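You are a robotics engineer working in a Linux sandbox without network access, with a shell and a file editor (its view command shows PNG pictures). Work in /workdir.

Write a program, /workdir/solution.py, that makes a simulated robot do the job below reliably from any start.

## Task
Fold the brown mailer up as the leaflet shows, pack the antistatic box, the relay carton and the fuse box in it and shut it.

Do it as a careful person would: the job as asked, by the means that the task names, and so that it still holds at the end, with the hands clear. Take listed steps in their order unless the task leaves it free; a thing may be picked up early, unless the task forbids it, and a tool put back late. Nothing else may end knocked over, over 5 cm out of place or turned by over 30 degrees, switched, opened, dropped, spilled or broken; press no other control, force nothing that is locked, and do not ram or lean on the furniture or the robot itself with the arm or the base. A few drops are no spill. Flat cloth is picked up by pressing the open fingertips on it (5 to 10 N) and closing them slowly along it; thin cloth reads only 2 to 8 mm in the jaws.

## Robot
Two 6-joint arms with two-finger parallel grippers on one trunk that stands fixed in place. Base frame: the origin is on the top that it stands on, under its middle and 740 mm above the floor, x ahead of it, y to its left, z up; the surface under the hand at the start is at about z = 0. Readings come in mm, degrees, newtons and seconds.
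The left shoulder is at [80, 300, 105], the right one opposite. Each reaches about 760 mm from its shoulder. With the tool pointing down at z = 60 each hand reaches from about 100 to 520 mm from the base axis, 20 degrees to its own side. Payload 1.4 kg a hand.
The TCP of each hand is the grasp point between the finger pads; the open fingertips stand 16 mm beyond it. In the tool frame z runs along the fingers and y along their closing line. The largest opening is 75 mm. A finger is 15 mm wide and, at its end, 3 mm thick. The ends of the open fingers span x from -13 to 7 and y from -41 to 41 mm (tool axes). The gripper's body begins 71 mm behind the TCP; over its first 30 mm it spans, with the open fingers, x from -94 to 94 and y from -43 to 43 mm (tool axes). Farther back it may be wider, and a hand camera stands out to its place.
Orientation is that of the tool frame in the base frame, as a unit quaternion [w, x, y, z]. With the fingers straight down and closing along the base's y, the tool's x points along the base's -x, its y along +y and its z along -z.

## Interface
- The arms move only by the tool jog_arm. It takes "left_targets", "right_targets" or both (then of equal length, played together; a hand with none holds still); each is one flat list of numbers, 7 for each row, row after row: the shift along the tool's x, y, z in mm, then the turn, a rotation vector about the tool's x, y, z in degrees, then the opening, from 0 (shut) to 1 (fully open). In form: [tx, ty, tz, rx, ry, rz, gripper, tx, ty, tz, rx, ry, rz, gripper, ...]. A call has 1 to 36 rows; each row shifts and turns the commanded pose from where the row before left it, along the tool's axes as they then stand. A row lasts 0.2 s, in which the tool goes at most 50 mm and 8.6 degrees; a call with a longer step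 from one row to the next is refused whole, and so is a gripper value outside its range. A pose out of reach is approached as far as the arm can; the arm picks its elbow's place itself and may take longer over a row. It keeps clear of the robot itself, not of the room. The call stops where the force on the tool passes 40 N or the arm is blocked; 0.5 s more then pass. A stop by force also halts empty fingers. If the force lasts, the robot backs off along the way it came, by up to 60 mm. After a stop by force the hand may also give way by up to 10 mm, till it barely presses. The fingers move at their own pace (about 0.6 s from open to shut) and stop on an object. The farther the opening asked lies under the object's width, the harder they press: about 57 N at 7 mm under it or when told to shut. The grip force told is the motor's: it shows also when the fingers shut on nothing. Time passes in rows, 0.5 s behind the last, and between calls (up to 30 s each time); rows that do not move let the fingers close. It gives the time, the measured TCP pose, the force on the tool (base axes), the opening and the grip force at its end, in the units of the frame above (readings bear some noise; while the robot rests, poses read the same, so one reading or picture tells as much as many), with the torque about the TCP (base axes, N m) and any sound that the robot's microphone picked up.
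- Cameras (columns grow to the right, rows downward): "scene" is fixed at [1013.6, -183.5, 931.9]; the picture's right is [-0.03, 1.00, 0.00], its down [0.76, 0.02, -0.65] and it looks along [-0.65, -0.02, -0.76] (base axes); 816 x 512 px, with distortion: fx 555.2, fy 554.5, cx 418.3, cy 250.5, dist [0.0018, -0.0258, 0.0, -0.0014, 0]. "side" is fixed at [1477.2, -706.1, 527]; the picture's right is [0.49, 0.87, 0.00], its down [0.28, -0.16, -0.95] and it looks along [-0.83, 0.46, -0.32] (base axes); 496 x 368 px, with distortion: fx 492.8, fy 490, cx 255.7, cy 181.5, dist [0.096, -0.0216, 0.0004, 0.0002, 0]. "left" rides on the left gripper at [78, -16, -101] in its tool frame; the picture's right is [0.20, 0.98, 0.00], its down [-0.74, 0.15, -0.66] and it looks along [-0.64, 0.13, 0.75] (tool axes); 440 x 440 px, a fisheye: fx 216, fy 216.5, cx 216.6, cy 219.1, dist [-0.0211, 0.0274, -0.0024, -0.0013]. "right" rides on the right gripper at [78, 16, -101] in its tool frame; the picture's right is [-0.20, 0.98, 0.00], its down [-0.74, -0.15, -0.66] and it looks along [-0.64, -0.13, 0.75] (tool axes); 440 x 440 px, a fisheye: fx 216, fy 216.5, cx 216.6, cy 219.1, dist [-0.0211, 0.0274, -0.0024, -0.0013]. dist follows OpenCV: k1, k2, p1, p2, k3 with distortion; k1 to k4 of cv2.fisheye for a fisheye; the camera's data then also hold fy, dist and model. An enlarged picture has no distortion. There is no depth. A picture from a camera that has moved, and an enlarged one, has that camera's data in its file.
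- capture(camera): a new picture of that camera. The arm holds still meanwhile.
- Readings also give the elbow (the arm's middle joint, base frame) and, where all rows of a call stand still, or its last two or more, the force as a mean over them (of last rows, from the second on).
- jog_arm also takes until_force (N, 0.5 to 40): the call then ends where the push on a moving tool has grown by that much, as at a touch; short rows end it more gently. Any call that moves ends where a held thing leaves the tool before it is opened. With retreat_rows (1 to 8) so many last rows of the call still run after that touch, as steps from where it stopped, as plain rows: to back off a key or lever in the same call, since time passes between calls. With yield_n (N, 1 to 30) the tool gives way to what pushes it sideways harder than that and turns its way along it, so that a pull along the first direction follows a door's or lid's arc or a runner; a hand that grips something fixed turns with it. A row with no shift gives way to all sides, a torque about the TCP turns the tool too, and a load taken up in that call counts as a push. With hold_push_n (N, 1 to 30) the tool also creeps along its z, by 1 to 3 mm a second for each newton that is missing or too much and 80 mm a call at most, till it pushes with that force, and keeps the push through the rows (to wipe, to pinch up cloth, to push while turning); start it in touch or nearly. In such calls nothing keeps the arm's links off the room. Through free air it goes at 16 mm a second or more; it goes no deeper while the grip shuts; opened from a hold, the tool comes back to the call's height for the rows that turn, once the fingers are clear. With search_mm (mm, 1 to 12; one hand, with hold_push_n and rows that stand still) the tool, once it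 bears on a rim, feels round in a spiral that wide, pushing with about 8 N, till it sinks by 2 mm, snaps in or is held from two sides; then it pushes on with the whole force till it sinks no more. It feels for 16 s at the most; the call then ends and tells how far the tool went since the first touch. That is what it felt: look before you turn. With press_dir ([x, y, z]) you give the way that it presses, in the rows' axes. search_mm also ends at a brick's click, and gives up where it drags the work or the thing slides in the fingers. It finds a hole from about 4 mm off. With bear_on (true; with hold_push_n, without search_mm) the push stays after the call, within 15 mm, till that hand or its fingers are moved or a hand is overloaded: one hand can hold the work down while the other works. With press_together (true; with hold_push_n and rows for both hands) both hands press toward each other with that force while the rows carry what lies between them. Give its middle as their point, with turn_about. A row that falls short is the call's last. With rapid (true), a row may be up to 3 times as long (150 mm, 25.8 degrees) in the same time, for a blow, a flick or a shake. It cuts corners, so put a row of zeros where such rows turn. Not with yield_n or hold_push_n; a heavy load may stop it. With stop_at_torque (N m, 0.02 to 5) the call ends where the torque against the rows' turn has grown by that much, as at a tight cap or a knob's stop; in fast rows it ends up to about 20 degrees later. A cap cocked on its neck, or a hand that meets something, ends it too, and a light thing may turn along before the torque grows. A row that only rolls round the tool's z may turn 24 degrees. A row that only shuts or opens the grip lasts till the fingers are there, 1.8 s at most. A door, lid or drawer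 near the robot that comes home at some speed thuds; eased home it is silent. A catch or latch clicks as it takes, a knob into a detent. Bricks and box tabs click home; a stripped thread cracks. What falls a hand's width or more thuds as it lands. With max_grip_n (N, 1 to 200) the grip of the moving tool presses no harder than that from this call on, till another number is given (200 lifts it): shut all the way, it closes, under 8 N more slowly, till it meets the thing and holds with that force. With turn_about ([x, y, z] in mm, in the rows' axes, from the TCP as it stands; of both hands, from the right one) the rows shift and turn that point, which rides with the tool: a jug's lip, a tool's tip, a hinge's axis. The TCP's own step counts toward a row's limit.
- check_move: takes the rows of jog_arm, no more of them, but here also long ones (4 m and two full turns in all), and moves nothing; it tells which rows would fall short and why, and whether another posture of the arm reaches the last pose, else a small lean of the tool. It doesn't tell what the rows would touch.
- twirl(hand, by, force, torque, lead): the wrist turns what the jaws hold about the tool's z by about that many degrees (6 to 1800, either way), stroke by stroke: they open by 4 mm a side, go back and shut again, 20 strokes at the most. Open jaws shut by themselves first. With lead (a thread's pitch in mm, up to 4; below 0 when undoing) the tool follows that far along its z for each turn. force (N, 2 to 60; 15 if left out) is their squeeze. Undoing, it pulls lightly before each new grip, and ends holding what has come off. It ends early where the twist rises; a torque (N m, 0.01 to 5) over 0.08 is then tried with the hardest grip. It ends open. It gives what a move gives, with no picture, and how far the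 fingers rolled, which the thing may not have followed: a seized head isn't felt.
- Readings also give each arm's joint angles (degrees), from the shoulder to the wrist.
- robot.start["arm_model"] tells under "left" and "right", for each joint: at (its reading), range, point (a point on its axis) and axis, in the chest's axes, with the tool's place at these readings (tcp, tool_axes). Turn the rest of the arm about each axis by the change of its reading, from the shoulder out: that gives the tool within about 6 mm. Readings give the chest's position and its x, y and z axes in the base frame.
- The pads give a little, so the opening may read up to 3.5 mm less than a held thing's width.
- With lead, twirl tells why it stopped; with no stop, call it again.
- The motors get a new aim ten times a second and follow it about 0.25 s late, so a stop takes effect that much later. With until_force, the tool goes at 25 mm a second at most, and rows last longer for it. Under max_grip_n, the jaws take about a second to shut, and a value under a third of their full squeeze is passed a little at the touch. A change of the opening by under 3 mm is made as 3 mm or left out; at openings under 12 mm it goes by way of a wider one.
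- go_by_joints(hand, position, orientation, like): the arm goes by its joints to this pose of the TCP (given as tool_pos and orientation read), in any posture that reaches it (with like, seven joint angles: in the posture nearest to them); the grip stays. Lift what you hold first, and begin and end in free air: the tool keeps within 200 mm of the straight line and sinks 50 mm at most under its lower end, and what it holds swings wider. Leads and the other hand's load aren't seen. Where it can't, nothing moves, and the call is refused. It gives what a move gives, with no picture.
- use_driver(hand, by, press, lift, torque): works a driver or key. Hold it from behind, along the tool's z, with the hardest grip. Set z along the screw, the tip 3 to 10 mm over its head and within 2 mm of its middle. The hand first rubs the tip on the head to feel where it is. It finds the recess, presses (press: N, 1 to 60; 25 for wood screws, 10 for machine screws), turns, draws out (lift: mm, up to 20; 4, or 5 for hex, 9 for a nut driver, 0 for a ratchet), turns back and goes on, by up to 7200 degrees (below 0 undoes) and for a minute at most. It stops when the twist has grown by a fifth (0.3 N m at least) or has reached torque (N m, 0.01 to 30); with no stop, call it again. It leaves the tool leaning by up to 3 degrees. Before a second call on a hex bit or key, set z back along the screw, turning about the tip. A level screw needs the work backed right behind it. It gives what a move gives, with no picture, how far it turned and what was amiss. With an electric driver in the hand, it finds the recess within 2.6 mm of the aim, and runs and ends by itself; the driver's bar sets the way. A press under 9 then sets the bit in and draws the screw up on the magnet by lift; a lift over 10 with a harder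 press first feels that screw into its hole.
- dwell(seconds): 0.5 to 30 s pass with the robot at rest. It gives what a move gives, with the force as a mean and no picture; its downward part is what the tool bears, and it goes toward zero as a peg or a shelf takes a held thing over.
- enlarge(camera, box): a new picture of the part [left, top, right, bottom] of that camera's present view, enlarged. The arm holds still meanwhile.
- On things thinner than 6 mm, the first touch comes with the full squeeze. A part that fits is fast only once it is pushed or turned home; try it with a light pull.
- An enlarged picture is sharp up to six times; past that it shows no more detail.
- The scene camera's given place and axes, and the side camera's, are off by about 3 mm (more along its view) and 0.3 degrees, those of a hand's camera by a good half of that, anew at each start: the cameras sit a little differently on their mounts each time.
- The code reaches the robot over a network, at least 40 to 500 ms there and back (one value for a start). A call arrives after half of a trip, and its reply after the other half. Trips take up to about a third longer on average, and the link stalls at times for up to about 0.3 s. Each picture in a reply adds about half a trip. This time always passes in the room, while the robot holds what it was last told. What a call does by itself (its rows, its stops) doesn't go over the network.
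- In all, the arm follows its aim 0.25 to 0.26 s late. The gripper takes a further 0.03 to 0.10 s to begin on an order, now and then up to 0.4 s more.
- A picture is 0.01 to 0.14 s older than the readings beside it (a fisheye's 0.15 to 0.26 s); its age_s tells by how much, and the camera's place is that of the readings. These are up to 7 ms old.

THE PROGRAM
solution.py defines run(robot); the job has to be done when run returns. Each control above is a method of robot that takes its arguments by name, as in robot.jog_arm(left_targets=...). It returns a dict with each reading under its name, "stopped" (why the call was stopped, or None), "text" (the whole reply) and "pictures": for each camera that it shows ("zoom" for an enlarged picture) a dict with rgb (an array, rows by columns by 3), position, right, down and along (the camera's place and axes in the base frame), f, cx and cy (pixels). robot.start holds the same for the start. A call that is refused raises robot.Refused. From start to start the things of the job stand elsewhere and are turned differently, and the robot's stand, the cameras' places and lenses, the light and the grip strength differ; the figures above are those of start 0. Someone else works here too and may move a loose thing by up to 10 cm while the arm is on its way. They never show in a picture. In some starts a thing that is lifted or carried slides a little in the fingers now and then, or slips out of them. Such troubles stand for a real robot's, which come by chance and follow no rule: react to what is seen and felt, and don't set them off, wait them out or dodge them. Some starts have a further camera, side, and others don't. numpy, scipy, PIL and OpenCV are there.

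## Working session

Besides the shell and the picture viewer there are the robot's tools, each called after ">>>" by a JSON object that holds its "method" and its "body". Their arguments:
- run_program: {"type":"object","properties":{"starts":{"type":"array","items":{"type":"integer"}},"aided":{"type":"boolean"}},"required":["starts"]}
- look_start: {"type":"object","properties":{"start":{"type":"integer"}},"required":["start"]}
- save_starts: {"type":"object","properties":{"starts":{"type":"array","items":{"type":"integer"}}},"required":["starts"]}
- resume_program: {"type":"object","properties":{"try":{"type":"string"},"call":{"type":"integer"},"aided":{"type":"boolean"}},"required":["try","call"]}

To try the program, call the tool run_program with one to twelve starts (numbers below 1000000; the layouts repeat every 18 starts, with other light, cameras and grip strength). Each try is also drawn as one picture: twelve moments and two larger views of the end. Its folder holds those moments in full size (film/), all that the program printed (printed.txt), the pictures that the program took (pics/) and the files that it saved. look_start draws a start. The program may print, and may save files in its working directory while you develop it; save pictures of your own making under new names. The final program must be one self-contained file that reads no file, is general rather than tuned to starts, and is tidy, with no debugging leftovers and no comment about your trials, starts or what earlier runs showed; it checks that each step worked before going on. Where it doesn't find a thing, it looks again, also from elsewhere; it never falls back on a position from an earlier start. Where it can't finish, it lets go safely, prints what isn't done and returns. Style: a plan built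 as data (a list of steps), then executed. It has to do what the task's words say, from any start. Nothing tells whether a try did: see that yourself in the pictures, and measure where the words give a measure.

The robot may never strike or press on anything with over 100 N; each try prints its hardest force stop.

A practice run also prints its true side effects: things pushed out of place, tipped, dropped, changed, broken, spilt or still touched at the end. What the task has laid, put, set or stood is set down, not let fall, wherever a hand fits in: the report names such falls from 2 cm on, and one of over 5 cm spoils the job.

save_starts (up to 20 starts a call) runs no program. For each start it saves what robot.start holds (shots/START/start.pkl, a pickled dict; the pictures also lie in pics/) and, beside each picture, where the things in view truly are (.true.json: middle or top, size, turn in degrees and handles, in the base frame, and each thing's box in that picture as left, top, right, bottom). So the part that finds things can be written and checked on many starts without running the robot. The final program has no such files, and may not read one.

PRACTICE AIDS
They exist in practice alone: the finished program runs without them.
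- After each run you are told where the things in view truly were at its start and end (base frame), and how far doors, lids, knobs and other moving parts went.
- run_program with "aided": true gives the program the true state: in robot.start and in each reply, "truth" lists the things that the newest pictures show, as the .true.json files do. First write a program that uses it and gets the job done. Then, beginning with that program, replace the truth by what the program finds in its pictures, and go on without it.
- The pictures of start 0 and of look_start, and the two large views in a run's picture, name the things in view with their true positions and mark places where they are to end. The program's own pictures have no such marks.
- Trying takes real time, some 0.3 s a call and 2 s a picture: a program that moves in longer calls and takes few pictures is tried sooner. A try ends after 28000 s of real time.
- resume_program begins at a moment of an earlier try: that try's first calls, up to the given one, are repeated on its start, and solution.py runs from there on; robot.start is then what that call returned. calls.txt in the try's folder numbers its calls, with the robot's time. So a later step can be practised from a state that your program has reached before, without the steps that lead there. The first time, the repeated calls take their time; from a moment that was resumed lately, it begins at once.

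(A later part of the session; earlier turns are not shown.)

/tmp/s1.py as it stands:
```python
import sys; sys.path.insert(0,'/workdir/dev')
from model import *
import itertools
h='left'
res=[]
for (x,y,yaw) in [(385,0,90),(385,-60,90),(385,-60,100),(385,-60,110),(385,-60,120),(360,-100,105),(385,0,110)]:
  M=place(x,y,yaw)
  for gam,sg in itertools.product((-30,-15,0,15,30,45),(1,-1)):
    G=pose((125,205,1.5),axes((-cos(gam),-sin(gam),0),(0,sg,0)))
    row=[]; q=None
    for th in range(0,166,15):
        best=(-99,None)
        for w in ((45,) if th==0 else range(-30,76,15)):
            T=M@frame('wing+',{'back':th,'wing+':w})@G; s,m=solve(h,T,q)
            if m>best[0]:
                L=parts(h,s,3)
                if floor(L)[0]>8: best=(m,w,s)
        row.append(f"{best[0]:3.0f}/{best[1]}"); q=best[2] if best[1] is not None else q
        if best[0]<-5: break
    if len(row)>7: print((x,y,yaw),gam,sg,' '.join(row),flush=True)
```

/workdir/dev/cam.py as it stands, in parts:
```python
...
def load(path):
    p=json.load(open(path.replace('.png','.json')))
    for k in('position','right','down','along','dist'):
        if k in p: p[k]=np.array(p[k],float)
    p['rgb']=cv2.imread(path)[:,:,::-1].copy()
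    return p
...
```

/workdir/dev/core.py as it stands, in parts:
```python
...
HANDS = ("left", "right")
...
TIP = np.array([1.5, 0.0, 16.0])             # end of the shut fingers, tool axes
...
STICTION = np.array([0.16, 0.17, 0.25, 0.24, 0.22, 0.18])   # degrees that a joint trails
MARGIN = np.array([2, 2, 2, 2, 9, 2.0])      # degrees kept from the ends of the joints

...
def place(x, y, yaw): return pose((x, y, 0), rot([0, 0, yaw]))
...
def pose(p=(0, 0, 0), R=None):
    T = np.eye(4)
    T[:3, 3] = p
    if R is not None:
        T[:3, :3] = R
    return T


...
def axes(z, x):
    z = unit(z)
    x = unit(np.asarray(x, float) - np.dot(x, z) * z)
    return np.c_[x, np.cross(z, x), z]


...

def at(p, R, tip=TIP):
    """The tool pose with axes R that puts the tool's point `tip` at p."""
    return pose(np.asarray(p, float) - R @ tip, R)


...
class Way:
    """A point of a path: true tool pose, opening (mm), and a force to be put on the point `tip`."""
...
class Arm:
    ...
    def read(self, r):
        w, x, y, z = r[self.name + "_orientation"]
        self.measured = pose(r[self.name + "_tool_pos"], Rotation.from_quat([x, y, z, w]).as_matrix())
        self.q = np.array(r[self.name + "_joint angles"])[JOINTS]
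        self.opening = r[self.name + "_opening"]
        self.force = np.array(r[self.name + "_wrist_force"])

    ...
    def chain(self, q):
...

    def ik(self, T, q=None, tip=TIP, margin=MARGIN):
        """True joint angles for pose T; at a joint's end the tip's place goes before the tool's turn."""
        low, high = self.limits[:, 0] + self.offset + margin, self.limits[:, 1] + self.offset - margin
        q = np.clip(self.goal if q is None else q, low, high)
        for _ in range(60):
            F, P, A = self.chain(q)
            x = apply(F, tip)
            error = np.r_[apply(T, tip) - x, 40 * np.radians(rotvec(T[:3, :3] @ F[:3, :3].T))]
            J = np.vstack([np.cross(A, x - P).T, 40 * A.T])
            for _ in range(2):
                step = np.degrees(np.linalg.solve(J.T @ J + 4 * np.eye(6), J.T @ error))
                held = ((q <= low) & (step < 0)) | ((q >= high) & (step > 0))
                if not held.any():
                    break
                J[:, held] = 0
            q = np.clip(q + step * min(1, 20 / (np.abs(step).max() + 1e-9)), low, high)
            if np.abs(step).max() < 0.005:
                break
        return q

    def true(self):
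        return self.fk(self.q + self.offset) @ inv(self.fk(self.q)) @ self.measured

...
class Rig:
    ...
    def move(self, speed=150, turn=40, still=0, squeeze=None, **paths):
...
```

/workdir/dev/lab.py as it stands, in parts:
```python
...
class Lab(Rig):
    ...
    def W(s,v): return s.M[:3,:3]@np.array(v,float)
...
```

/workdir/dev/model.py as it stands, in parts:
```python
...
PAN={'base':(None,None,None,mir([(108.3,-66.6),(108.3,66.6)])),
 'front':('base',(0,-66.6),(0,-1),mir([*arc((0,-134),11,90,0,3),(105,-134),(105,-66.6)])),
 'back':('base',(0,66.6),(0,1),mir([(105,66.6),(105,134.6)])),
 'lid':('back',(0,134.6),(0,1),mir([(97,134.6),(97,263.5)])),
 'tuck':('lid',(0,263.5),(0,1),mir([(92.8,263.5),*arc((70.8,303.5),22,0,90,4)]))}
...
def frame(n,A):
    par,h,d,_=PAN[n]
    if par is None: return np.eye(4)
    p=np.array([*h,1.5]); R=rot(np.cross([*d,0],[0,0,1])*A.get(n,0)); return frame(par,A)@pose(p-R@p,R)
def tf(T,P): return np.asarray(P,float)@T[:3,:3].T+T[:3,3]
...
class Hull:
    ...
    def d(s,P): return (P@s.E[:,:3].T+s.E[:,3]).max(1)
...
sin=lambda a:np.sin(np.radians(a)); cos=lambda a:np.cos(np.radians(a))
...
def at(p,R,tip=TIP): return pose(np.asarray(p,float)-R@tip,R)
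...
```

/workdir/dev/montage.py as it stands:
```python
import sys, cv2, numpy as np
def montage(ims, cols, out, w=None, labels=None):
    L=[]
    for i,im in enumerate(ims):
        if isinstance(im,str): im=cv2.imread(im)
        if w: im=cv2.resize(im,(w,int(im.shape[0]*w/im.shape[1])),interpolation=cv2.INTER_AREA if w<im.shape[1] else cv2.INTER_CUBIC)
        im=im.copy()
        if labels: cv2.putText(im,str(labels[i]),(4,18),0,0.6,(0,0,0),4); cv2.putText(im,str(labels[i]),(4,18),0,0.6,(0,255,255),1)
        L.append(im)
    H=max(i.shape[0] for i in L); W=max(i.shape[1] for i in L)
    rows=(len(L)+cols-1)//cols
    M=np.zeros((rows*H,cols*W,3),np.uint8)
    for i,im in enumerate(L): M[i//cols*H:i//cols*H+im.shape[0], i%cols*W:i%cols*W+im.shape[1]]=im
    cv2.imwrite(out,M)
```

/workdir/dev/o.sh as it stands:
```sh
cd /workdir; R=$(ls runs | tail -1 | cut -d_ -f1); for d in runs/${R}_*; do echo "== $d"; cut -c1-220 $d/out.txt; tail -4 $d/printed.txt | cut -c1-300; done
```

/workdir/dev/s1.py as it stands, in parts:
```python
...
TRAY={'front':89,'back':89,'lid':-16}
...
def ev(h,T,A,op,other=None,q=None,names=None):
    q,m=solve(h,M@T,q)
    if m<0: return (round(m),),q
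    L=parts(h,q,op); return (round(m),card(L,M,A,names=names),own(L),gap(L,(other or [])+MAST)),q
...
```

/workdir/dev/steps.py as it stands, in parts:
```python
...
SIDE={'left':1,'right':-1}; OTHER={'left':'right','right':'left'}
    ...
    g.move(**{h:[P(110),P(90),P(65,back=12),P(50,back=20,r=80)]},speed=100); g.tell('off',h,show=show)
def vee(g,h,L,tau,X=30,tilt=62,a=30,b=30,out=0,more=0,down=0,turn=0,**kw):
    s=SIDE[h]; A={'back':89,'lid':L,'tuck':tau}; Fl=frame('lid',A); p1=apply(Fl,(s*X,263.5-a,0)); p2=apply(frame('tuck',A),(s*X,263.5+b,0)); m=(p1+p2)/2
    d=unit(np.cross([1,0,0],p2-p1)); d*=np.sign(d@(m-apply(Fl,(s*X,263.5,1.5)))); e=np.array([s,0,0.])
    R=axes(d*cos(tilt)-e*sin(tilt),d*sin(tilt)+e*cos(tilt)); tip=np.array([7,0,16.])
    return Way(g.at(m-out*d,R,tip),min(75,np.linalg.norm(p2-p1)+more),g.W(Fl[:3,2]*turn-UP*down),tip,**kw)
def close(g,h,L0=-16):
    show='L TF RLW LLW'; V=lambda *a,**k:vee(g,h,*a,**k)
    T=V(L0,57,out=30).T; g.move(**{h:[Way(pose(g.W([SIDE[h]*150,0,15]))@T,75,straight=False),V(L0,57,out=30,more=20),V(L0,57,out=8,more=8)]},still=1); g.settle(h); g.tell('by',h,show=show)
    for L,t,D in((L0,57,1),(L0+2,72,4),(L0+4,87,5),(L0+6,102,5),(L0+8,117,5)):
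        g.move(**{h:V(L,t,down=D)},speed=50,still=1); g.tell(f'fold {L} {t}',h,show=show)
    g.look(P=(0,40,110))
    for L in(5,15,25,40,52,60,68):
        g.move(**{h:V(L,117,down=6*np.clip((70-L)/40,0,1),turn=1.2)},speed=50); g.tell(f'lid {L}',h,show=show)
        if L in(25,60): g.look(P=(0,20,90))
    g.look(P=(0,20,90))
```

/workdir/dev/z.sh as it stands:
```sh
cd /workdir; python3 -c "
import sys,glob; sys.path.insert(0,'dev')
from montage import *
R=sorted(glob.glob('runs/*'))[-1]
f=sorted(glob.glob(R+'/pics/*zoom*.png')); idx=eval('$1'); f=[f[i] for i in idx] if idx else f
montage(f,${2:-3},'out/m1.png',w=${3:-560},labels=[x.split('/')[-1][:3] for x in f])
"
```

View /workdir/out/m1.png

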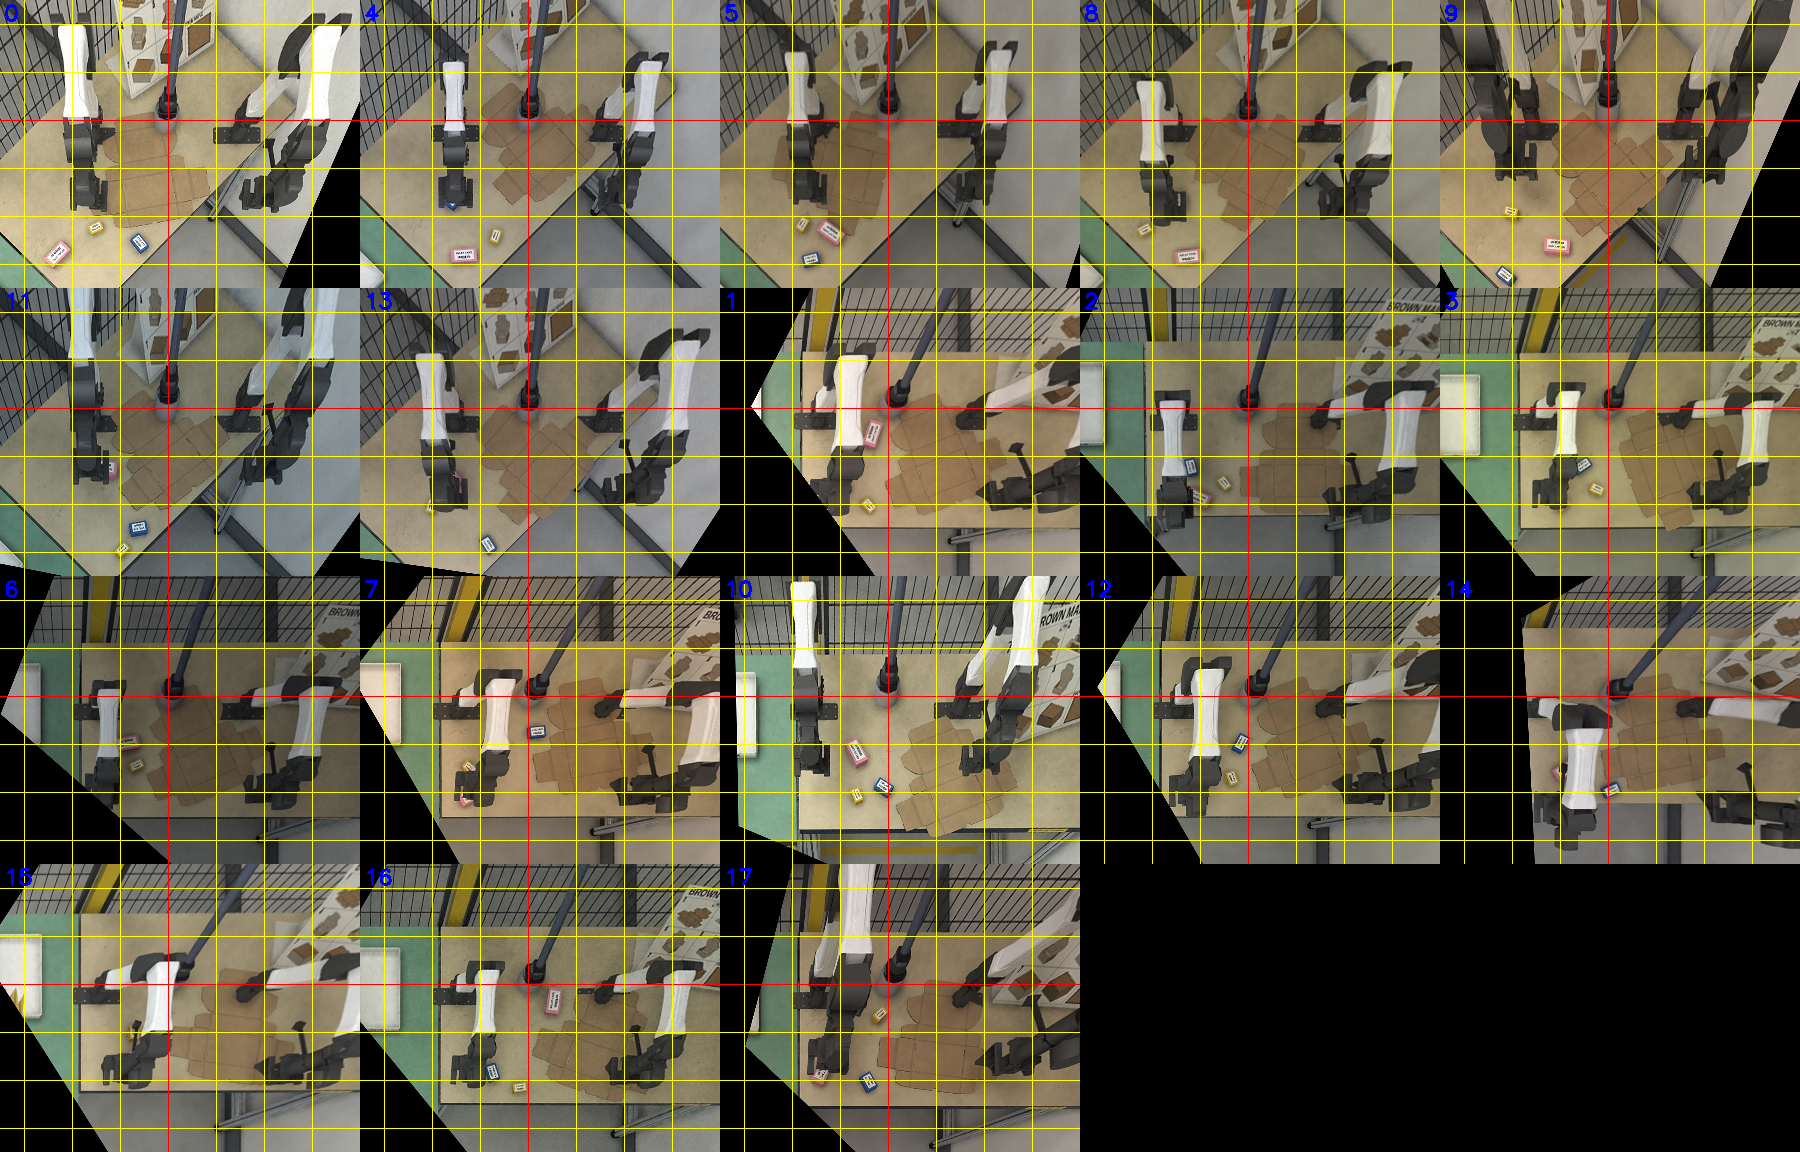

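```bash
cd /workdir && python3 - <<'EOF'
import pickle,numpy as np,glob
np.set_printoptions(suppress=True,precision=0,linewidth=200)
import sys; sys.path.insert(0,'dev')
from core import *
st=pickle.load(open('shots/0/start.pkl','rb')); A={h:Arm(h,st['arm_model'][h],st) for h in HANDS}
for f in sorted(glob.glob('runs/*/state2.pkl')):
    S=pickle.load(open(f,'rb')); o=f[5:8]
    for h in HANDS:
        k=min(S,key=lambda k:S[k][0][h]['goal'][1]); q=S[k][0][h]['goal']
        o+=f' | {h} t={k[0]:.0f} q={q} elbow={A[h].chain(q)[1][2]}'
    if int(f[5:8]) in(22,26,27,28,36,41,43,44,45,46): print(o)
import json
for s in(1,2,3,10,16,17,0,9,13):
    t=json.load(open(glob.glob(f'shots/{s}/pics/*scene.true.json')[0])); t=t['things'] if isinstance(t,dict) else t
    print(s,[ (x['name'],x.get('centre'),x.get('size'),x.get('yaw')) for x in t if 'mailer' not in x['name'] and 'box' not in x['name'] and 'carton' not in x['name']])
EOF
```

```text
022 | left t=192 q=[ 50.   5. 124.  24.  71. -34.] elbow=[ 88. 266. 368.] | right t=192 q=[  5.  -1.  94.  86.  68. -86.] elbow=[  74. -299.  369.]
026 | left t=268 q=[ 16.  -6. 145.  25.  34. -33.] elbow=[ 51. 303. 367.] | right t=248 q=[ -6.   1.  96.  84.  56. -97.] elbow=[  84. -303.  369.]
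027 | left t=309 q=[20. 19. 92. 57. 60. 23.] elbow=[159. 264. 355.] | right t=309 q=[ 31.  17. 110.  40.  69. -56.] elbow=[ 143. -250.  358.]
028 | left t=309 q=[18. 18. 96. 54. 57. 21.] elbow=[158. 269. 356.] | right t=309 q=[ 31.  17. 110.  40.  69. -56.] elbow=[ 143. -250.  358.]
036 | left t=336 q=[  7.   9.  87.  79.  55. -82.] elbow=[123. 292. 365.] | right t=346 q=[ -3.   0. 137.  56.  33. -69.] elbow=[  80. -301.  369.]
041 | left t=424 q=[  7.  10.  86.  79.  55. -82.] elbow=[124. 292. 365.] | right t=424 q=[ -6.   9.  87.  84.  55. -95.] elbow=[ 121. -306.  366.]
043 | left t=415 q=[  7.  10.  86.  79.  55. -82.] elbow=[124. 292. 365.] | right t=415 q=[ -6.   9.  87.  84.  55. -95.] elbow=[ 121. -306.  366.]
044 | left t=425 q=[ 26. -35. 151. -26.  26. -17.] elbow=[-57. 358. 322.] | right t=418 q=[ 30.  18. 105.  43.  69. -57.] elbow=[ 149. -248.  356.]
045 | left t=443 q=[ 15. -43. 155.  21.  28. -58.] elbow=[-94. 342. 298.] | right t=440 q=[ 30.  19. 107.  41.  69. -57.] elbow=[ 152. -247.  354.]
046 | left t=484 q=[ 67. -32. 160. -32.  95. -79.] elbow=[ 13. 412. 328.] | right t=466 q=[ -11.  -29.  144.   70.   21. -113.] elbow=[ -47. -279.  335.]
1 []
2 []
3 []
10 []
16 []
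17 []
0 []
9 []
13 []
```

```bash
cd /workdir && python3 - <<'EOF'
import sys,glob; sys.path.insert(0,'dev')
from montage import *
f=[glob.glob(f'shots/{s}/pics/*scene.png')[0] for s in(2,10,16,13)]
montage(f,2,'out/m1.png',w=816,labels=['2','10','16','13'])
EOF
```

```text
(no output)
```

View /workdir/out/m1.png

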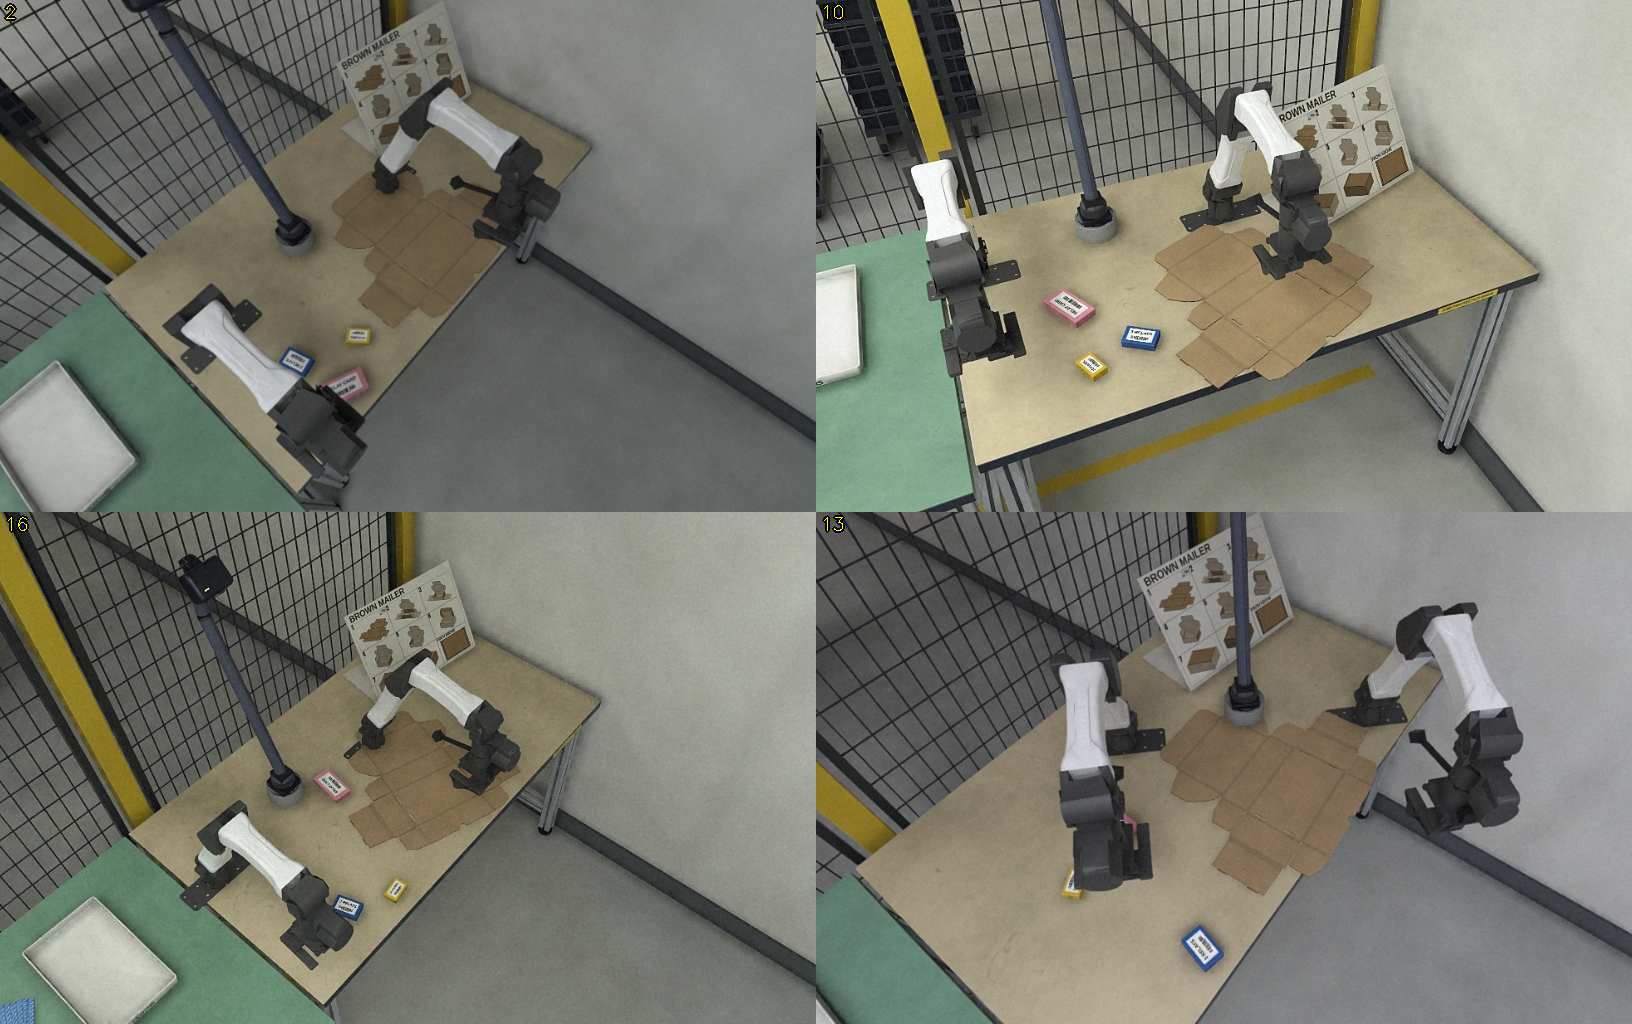

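```bash
cd /workdir; cat > dev/s3.py <<'EOF'
from s1 import *
import s1
A0=dict(TRAY,tuck=57); A0['wing+']=72; A0['wing-']=72
def V(L,tau,X,tilt,a=30,b=30,s=1,up=0):
    A={'back':89,'lid':L,'tuck':tau}; p1=tf(frame('lid',A),(X,263.5-a,0)); p2=tf(frame('tuck',A),(X,263.5+b,0)); y=(p2-p1)/np.linalg.norm(p2-p1); d=np.cross([1,0,0],y)
    d*=np.sign(d@((p1+p2)/2-tf(frame('lid',A),(X,263.5,1.5))))
    z=d*cos(tilt)-s*np.array([1,0,0])*sin(tilt); R=axes(z,(d*sin(tilt)+s*np.array([1,0,0])*cos(tilt)))
    return at((p1+p2)/2+[0,0,up],R,np.array([7,0,16.])),np.linalg.norm(p2-p1)
f=lambda s,q:print(s[0] if len(s)==1 else (s[0],s[1][0],s[2][0],s[3][0],'q2',round(q[1])),end=' ')
for bx,by in((358,-35),(358,0),(358,35)):
  s1.M=place(bx,by,90); print('BOX',bx,by)
  for X in(0,):
    for tilt in(50,62,75):
        print(' V',X,tilt,end=': '); q=None
        for L,tau,up in((-16,57,60),(-16,57,0),(-8,115,0),(30,115,0),(70,110,0)):
            A=dict(A0,lid=L,tuck=tau); T,op=V(L,tau,X,tilt,up=up); s,q=ev('left',T,A,op,None,q); f(s,q)
        print()
  for tilt,yaw in((20,0),(20,15),(45,0),(45,15),(60,0)):
        print(' wing',tilt,yaw,end=': '); q=None
        for w,r,back in((0,80,20),(0,45,14),(60,45,3),(135,45,3)):
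            A=dict(TRAY,tuck=57); A['wing+']=w; R=rot([0,yaw,0])@axes((-cos(tilt),-sin(tilt),0),(0,-1,0)) if 0 else rot([0,-yaw,0])@axes((-cos(tilt),-sin(tilt),0),(0,-1,0)); sg=np.sign(R[2,1])
            s,q=ev('left',frame('lid',A)@at((97+r*cos(w)+back*sin(w),190,1.5+r*sin(w)-back*cos(w)),R,np.array([1.5,sg*34.5,16])),A,66,None,q); f(s,q)
        print()
  for tilt in(0,20,40):
        print(' tuck',tilt,end=': '); q=None
        for tau,x in((0,115),(0,68),(60,68),(115,68),(60,115)):
            A=dict(TRAY,tuck=tau); R=axes((-cos(tilt),-sin(tilt),0),(0,-1,0))
            s,q=ev('left',frame('tuck',A)@at((x,298,1.5),R),A,3,None,q,names=[n for n in PAN if n!='tuck']); f(s,q)
        print()
EOF
cd dev && python3 s3.py
```

```text
BOX 358 -35
 V 0 50: (35, 15, 119, 63, 'q2', -24) (24, 9, 78, 62, 'q2', -17) (48, 6, 146, 84, 'q2', -17) (49, 6, 160, 187, 'q2', 10) (10, 6, 108, 196, 'q2', 51) 
 V 0 62: (30, 14, 111, 76, 'q2', -29) (19, 7, 63, 75, 'q2', -22) (39, 5, 131, 83, 'q2', -21) (43, 5, 163, 208, 'q2', 5) (23, 5, 142, 199, 'q2', 37) 
 V 0 75: (27, 11, 101, 82, 'q2', -31) (16, 5, 54, 83, 'q2', -23) (31, -4, 100, 95, 'q2', -21) (33, -4, 166, 211, 'q2', 2) (18, -3, 167, 202, 'q2', 28) 
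 wing 20 0: (18, 33, 43, 132, 'q2', -38) (19, 6, 55, 120, 'q2', -43) (28, 9, 87, 155, 'q2', -28) (27, 3, 90, 137, 'q2', -24) 
 wing 20 15: -11 (16, 1, 61, 137, 'q2', -21) (22, 7, 99, 145, 'q2', -11) (27, 4, 108, 140, 'q2', -13) 
 wing 45 0: (33, 17, 46, 119, 'q2', -45) (34, 1, 61, 101, 'q2', -39) (44, -4, 87, 121, 'q2', -26) (47, -10, 111, 99, 'q2', -18) 
 wing 45 15: (30, 19, 53, 121, 'q2', -34) (39, -4, 61, 103, 'q2', -31) (39, -5, 106, 138, 'q2', -18) (48, -10, 108, 110, 'q2', -13) 
 wing 60 0: (39, 11, 55, 94, 'q2', -37) (43, -1, 70, 85, 'q2', -30) (44, -9, 99, 97, 'q2', -18) (47, -13, 118, 96, 'q2', -10) 
 tuck 0: (11, 37, 94, 143, 'q2', -40) (24, 21, 97, 124, 'q2', -35) (17, 28, 99, 126, 'q2', -13) (15, 5, 97, 157, 'q2', 5) (7, 33, 75, 158, 'q2', -16) 
 tuck 20: (32, 40, 100, 128, 'q2', -38) (44, 29, 110, 124, 'q2', -34) (14, 29, 96, 158, 'q2', 1) -5 (6, 35, 76, 162, 'q2', 6) 
 tuck 40: (36, 46, 103, 116, 'q2', -30) (43, 32, 117, 107, 'q2', -24) -7 -73 -19 
BOX 358 0
 V 0 50: (30, 15, 110, 66, 'q2', -33) (19, 9, 63, 67, 'q2', -27) (44, 6, 139, 79, 'q2', -24) (46, 6, 144, 192, 'q2', 6) (7, 6, 107, 203, 'q2', 48) 
 V 0 62: (26, 14, 103, 78, 'q2', -38) (14, 7, 53, 79, 'q2', -33) (35, 5, 124, 92, 'q2', -28) (39, 5, 151, 210, 'q2', 1) (21, 5, 135, 206, 'q2', 37) 
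 V 0 75: (24, 11, 96, 105, 'q2', -39) (12, 5, 45, 100, 'q2', -33) (28, -4, 96, 116, 'q2', -27) (28, -4, 156, 207, 'q2', -1) (14, -3, 151, 202, 'q2', 27) 
 wing 20 0: -13 (18, 6, 47, 132, 'q2', -36) (21, 9, 74, 159, 'q2', -27) (27, 3, 93, 150, 'q2', -28) 
 wing 20 15: -33 -11 (1, 7, 81, 166, 'q2', -6) (23, 4, 102, 139, 'q2', -13) 
 wing 45 0: (32, 17, 33, 126, 'q2', -45) (34, 1, 49, 123, 'q2', -43) (43, -4, 72, 122, 'q2', -29) (44, -10, 91, 114, 'q2', -24) 
 wing 45 15: (19, 19, 51, 145, 'q2', -33) (30, -4, 57, 122, 'q2', -33) (32, -5, 101, 140, 'q2', -20) (43, -10, 104, 119, 'q2', -17) 
 wing 60 0: (33, 11, 41, 104, 'q2', -42) (39, -1, 58, 96, 'q2', -36) (41, -9, 85, 114, 'q2', -23) (46, -13, 114, 95, 'q2', -16) 
 tuck 0: -1 (14, 21, 94, 133, 'q2', -39) (9, 27, 76, 158, 'q2', -15) (8, 5, 78, 166, 'q2', 3) -1 
 tuck 20: (23, 40, 95, 132, 'q2', -36) (35, 29, 98, 128, 'q2', -37) (13, 29, 81, 163, 'q2', 5) -9 -16 
 tuck 40: (29, 46, 98, 130, 'q2', -33) (38, 32, 104, 116, 'q2', -29) -16 -67 -26 
BOX 358 35
 V 0 50: (27, 15, 107, 85, 'q2', -43) (14, 9, 59, 85, 'q2', -39) (40, 6, 125, 91, 'q2', -31) (42, 6, 138, 205, 'q2', 3) (2, 6, 104, 209, 'q2', 46) 
 V 0 62: (24, 14, 97, 90, 'q2', -48) (10, 7, 50, 90, 'q2', -45) (33, 5, 110, 101, 'q2', -35) (35, 5, 140, 206, 'q2', -1) (21, 5, 130, 211, 'q2', 37) 
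 V 0 75: (22, 11, 94, 117, 'q2', -48) (9, 5, 41, 115, 'q2', -43) (25, -4, 94, 121, 'q2', -33) (23, -4, 144, 210, 'q2', -3) (12, -3, 144, 203, 'q2', 27) 
 wing 20 0: -40 -12 (17, 9, 70, 162, 'q2', -19) (25, 3, 80, 155, 'q2', -29) 
 wing 20 15: -46 -32 -19 (14, 4, 91, 150, 'q2', -10) 
 wing 45 0: (18, 17, 26, 136, 'q2', -41) (32, 1, 33, 132, 'q2', -43) (40, -4, 67, 151, 'q2', -30) (42, -10, 77, 116, 'q2', -28) 
 wing 45 15: -1 (18, -4, 57, 146, 'q2', -31) (23, -5, 98, 146, 'q2', -20) (37, -10, 102, 138, 'q2', -20) 
 wing 60 0: (26, 11, 33, 129, 'q2', -44) (33, -1, 45, 105, 'q2', -40) (36, -9, 77, 127, 'q2', -27) (43, -13, 91, 104, 'q2', -21) 
 tuck 0: -13 (3, 21, 89, 166, 'q2', -41) (1, 27, 71, 168, 'q2', -16) (1, 5, 69, 194, 'q2', 2) -9 
 tuck 20: (9, 40, 95, 141, 'q2', -29) (26, 29, 97, 129, 'q2', -37) -9 -56 -30 
 tuck 40: (19, 46, 94, 136, 'q2', -33) (32, 32, 100, 126, 'q2', -32) -24 -64 -33 
```

```bash
cd /workdir && python3 - <<'EOF'
s=open('dev/core.py').read()
s=s.replace("MARGIN = np.array([2, 2, 2, 2, 9, 2.0])      # degrees kept from the ends of the joints","MARGIN = np.array([[2, 56, 2, 2, 9, 2.0], [2, 2, 2, 2, 9, 2.0]])     # degrees kept from the joints' ends")
s=s.replace("self.limits[:, 0] + self.offset + margin, self.limits[:, 1] + self.offset - margin","self.limits[:, 0] + self.offset + MARGIN[0], self.limits[:, 1] + self.offset - MARGIN[1]").replace(", tip=TIP, margin=MARGIN)",", tip=TIP)")
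open('dev/core.py','w').write(s)
s=open('dev/steps.py').read()
s=s.replace("X=30,tilt=62","X=5,tilt=60")
s=s.replace("T=V(L0,57,out=30).T; g.move(**{h:[Way(pose(g.W([SIDE[h]*150,0,15]))@T,75,straight=False),V(L0,57,out=30,more=20),","T=V(L0,57,out=15).T; g.move(**{h:[Way(pose(g.W([SIDE[h]*150,-30,55]))@T,75,straight=False),pose(g.W([0,0,50]))@T,V(L0,57,out=15,more=20),")
open('dev/steps.py','w').write(s)
EOF
grep -n "MARGIN" dev/core.py
```

```text
11:MARGIN = np.array([[2, 56, 2, 2, 9, 2.0], [2, 2, 2, 2, 9, 2.0]])     # degrees kept from the joints' ends
108:        low, high = self.limits[:, 0] + self.offset + MARGIN[0], self.limits[:, 1] + self.offset - MARGIN[1]
```

>>> {"method": "resume_program", "body": {"try": "046_start0", "call": 315, "aided": true}}

```text
start 0: the program crashed; ended at 480 s after 1 calls; force stops 0; side effects: none; picture: runs/048_start0/film.png
truly, at the start (base frame, mm): brown mailer middle [294.0, -70.0, 2.0], turned 100.0 degrees; antistatic box middle [561.0, -452.0, 9.0], turned -44.0 degrees; brown mailer inside top [290.0, -71.0, 3.0], turned 100.0 degrees; relay carton middle [516.0, -112.0, 9.0], turned 39.0 degrees; fuse box middle [452.0, -293.0, 9.0], turned -65.0 degrees; brown mailer left inner wall middle [331.0, -283.0, 2.0], turned to 0.0 degrees (shut 90.0, open 0.0); brown mailer left wall top middle [325.0, -247.0, 2.0], turned to 0.0 degrees (shut 90.0, open 0.0); brown mailer left front ear middle [415.0, -186.0, 2.0], turned to -0.0 degrees (shut 90.0, open 0.0); brown mailer left outer wall middle [318.0, -210.0, 2.0], turned to 0.0 degrees (shut 90.0, open 0.0); brown mailer left back ear middle [219.0, -220.0, 2.0], turned to 0.0 degrees (shut 90.0, open 0.0); brown mailer right inner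 wall middle [257.0, 144.0, 2.0], turned to 0.0 degrees (shut 90.0, open 0.0); brown mailer right front ear middle [368.0, 80.0, 2.0], turned to -0.0 degrees (shut 90.0, open 0.0); brown mailer right wall top middle [263.0, 107.0, 2.0], turned to 0.0 degrees (shut 90.0, open 0.0); brown mailer front wall middle [393.0, -53.0, 2.0], turned to 0.0 degrees (shut 90.0, open 0.0); brown mailer right outer wall middle [269.0, 71.0, 2.0], turned to 0.0 degrees (shut 90.0, open 0.0); brown mailer left lid wing middle [117.0, -225.0, 2.0], turned to 0.0 degrees (shut 90.0, open 0.0)
truly, at the end (base frame, mm): brown mailer middle [359.0, -35.0, 2.0], turned 90.0 degrees; antistatic box middle [561.0, -452.0, 9.0], turned -44.0 degrees; brown mailer inside top [355.0, -35.0, 3.0], turned 90.0 degrees; relay carton middle [574.0, -108.0, 9.0], turned 40.0 degrees; fuse box middle [503.0, -290.0, 9.0], turned -81.0 degrees; brown mailer right lid wing middle [297.0, 70.0, 140.0], turned to 71.9 degrees (shut 90.0, open 0.0); brown mailer left lid wing middle [297.0, -141.0, 140.0], turned to 69.5 degrees (shut 90.0, open 0.0); brown mailer right wall top middle [359.0, 70.0, 70.0], turned to 78.6 degrees (shut 90.0, open 0.0); brown mailer left wall top middle [359.0, -140.0, 70.0], turned to 79.9 degrees (shut 90.0, open 0.0); brown mailer right outer wall middle [359.0, 74.0, 36.0], turned to 89.7 degrees (shut 90.0, open 0.0); brown mailer left outer wall middle [359.0, -143.0, 36.0], turned to 89.7 degrees (shut 90.0, open 0.0); brown mailer right inner wall middle [359.0, 67.0, 37.0], turned to 100.7 degrees (shut 90.0, open 0.0); brown mailer left front ear middle [396.0, -140.0, 35.0], turned to 89.6 degrees (shut 90.0, open 0.0); brown mailer left inner wall middle [359.0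, -136.0, 37.0], turned to 99.4 degrees (shut 90.0, open 0.0); brown mailer lid middle [274.0, -35.0, 132.0], turned to -15.9 degrees (shut 90.0, open 0.0); brown mailer tuck flap middle [276.0, -35.0, 217.0], turned to 56.6 degrees (shut 90.0, open 0.0)
truly, parts that move: brown mailer left inner wall turns from 90 (shut) to 0 (open) degrees: 0 at the start, 0 to 99.4 on the way, 99.4 at the end; brown mailer left wall top turns from 90 (shut) to 0 (open) degrees: 0 at the start, 0 to 79.9 on the way, 79.9 at the end; brown mailer left front ear turns from 90 (shut) to 0 (open) degrees: -0 at the start, -0 to 89.6 on the way, 89.6 at the end; brown mailer left outer wall turns from 90 (shut) to 0 (open) degrees: 0 at the start, 0 to 89.7 on the way, 89.7 at the end; brown mailer left back ear turns from 90 (shut) to 0 (open) degrees: 0 at the start, 0 to 0 on the way, 0 at the end; brown mailer right inner wall turns from 90 (shut) to 0 (open) degrees: 0 at the start, 0 to 100.7 on the way, 100.7 at the end; brown mailer right front ear turns from 90 (shut) to 0 (open) degrees: -0 at the start, -0 to -0 on the way, -0 at the end; brown mailer right wall top turns from 90 (shut) to 0 (open) degrees: 0 at the start, 0 to 78.6 on the way, 78.6 at the end
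Traceback (most recent call last):
  File "/workdir/dev/lab.py", line 83, in run
    try: f(g)
         ~^^^
  File "solution.py", line 5, in run
    close(g,'left')
    ~~~~~^^^^^^^^^^
  File "/workdir/dev/steps.py", line 106, in close
    T=V(L0,57,out=15).T; g.move(**{h:[Way(pose(g.W([SIDE[h]*150,-30,55]))@T,75,straight=False),pose(g.W([0,0,50]))@T,V(L0,57,out=15,more=20),V(L0,57,out=8,more=8)]},still=1); g.settle(h); g.tell('by',h,show=show)
                         ~~~~~~^^^^^^^^^^^^^^^^^^^^^^^^^^^^^^^^^^^^^^^^^^^^^^^^^^^^^^^^^^^^^^^^^^^^^^^^^^^^^^^^^^^^^^^^^^^^^^^^^^^^^^^^^^^^^^^^^^^^^^^^^^^^^^^^^^^^^^^^^^^^^^
  File "/workdir/dev/lab.py", line 42, in move
    chk=kw.pop('_chk',{}); ok=Rig.move(s,**kw); r=s.reading; s.see(r)
                              ~~~~~~~~^^^^^^^^
  File "/workdir/dev/core.py", line 199, in move
    self.take(self.robot.jog_arm(**{h + "_targets": [float(x) for r in rows[h][a:a + 36] for x in r] for h in rows}, **options))
              ~~~~~~~~~~~~~~~~~~^^^^^^^^^^^^^^^^^^^^^^^^^^^^^^^^^^^^^^^^^^^^^^^^^^^^^^^^^^^^^^^^^^^^^^^^^^^^^^^^^^^^^^^^^^^^^^^
Refused: row 25 steps farther than a row can; nothing moved
```

```bash
cd /workdir && sh dev/o.sh; sh dev/z.sh "[]" 4 420
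```

```text
== runs/048_start0
           ~~~~~~~~~~~~^^
Refused: row 25 steps farther than a row can; nothing movedTraceback (most recent call last):
  File "<string>", line 6, in <module>
    montage(f,4,'out/m1.png',w=420,labels=[x.split('/')[-1][:3] for x in f])
    ~~~~~~~^^^^^^^^^^^^^^^^^^^^^^^^^^^^^^^^^^^^^^^^^^^^^^^^^^^^^^^^^^^^^^^^^
  File "/workdir/dev/montage.py", line 10, in montage
    H=max(i.shape[0] for i in L); W=max(i.shape[1] for i in L)
ValueError: max() iterable argument is empty
```

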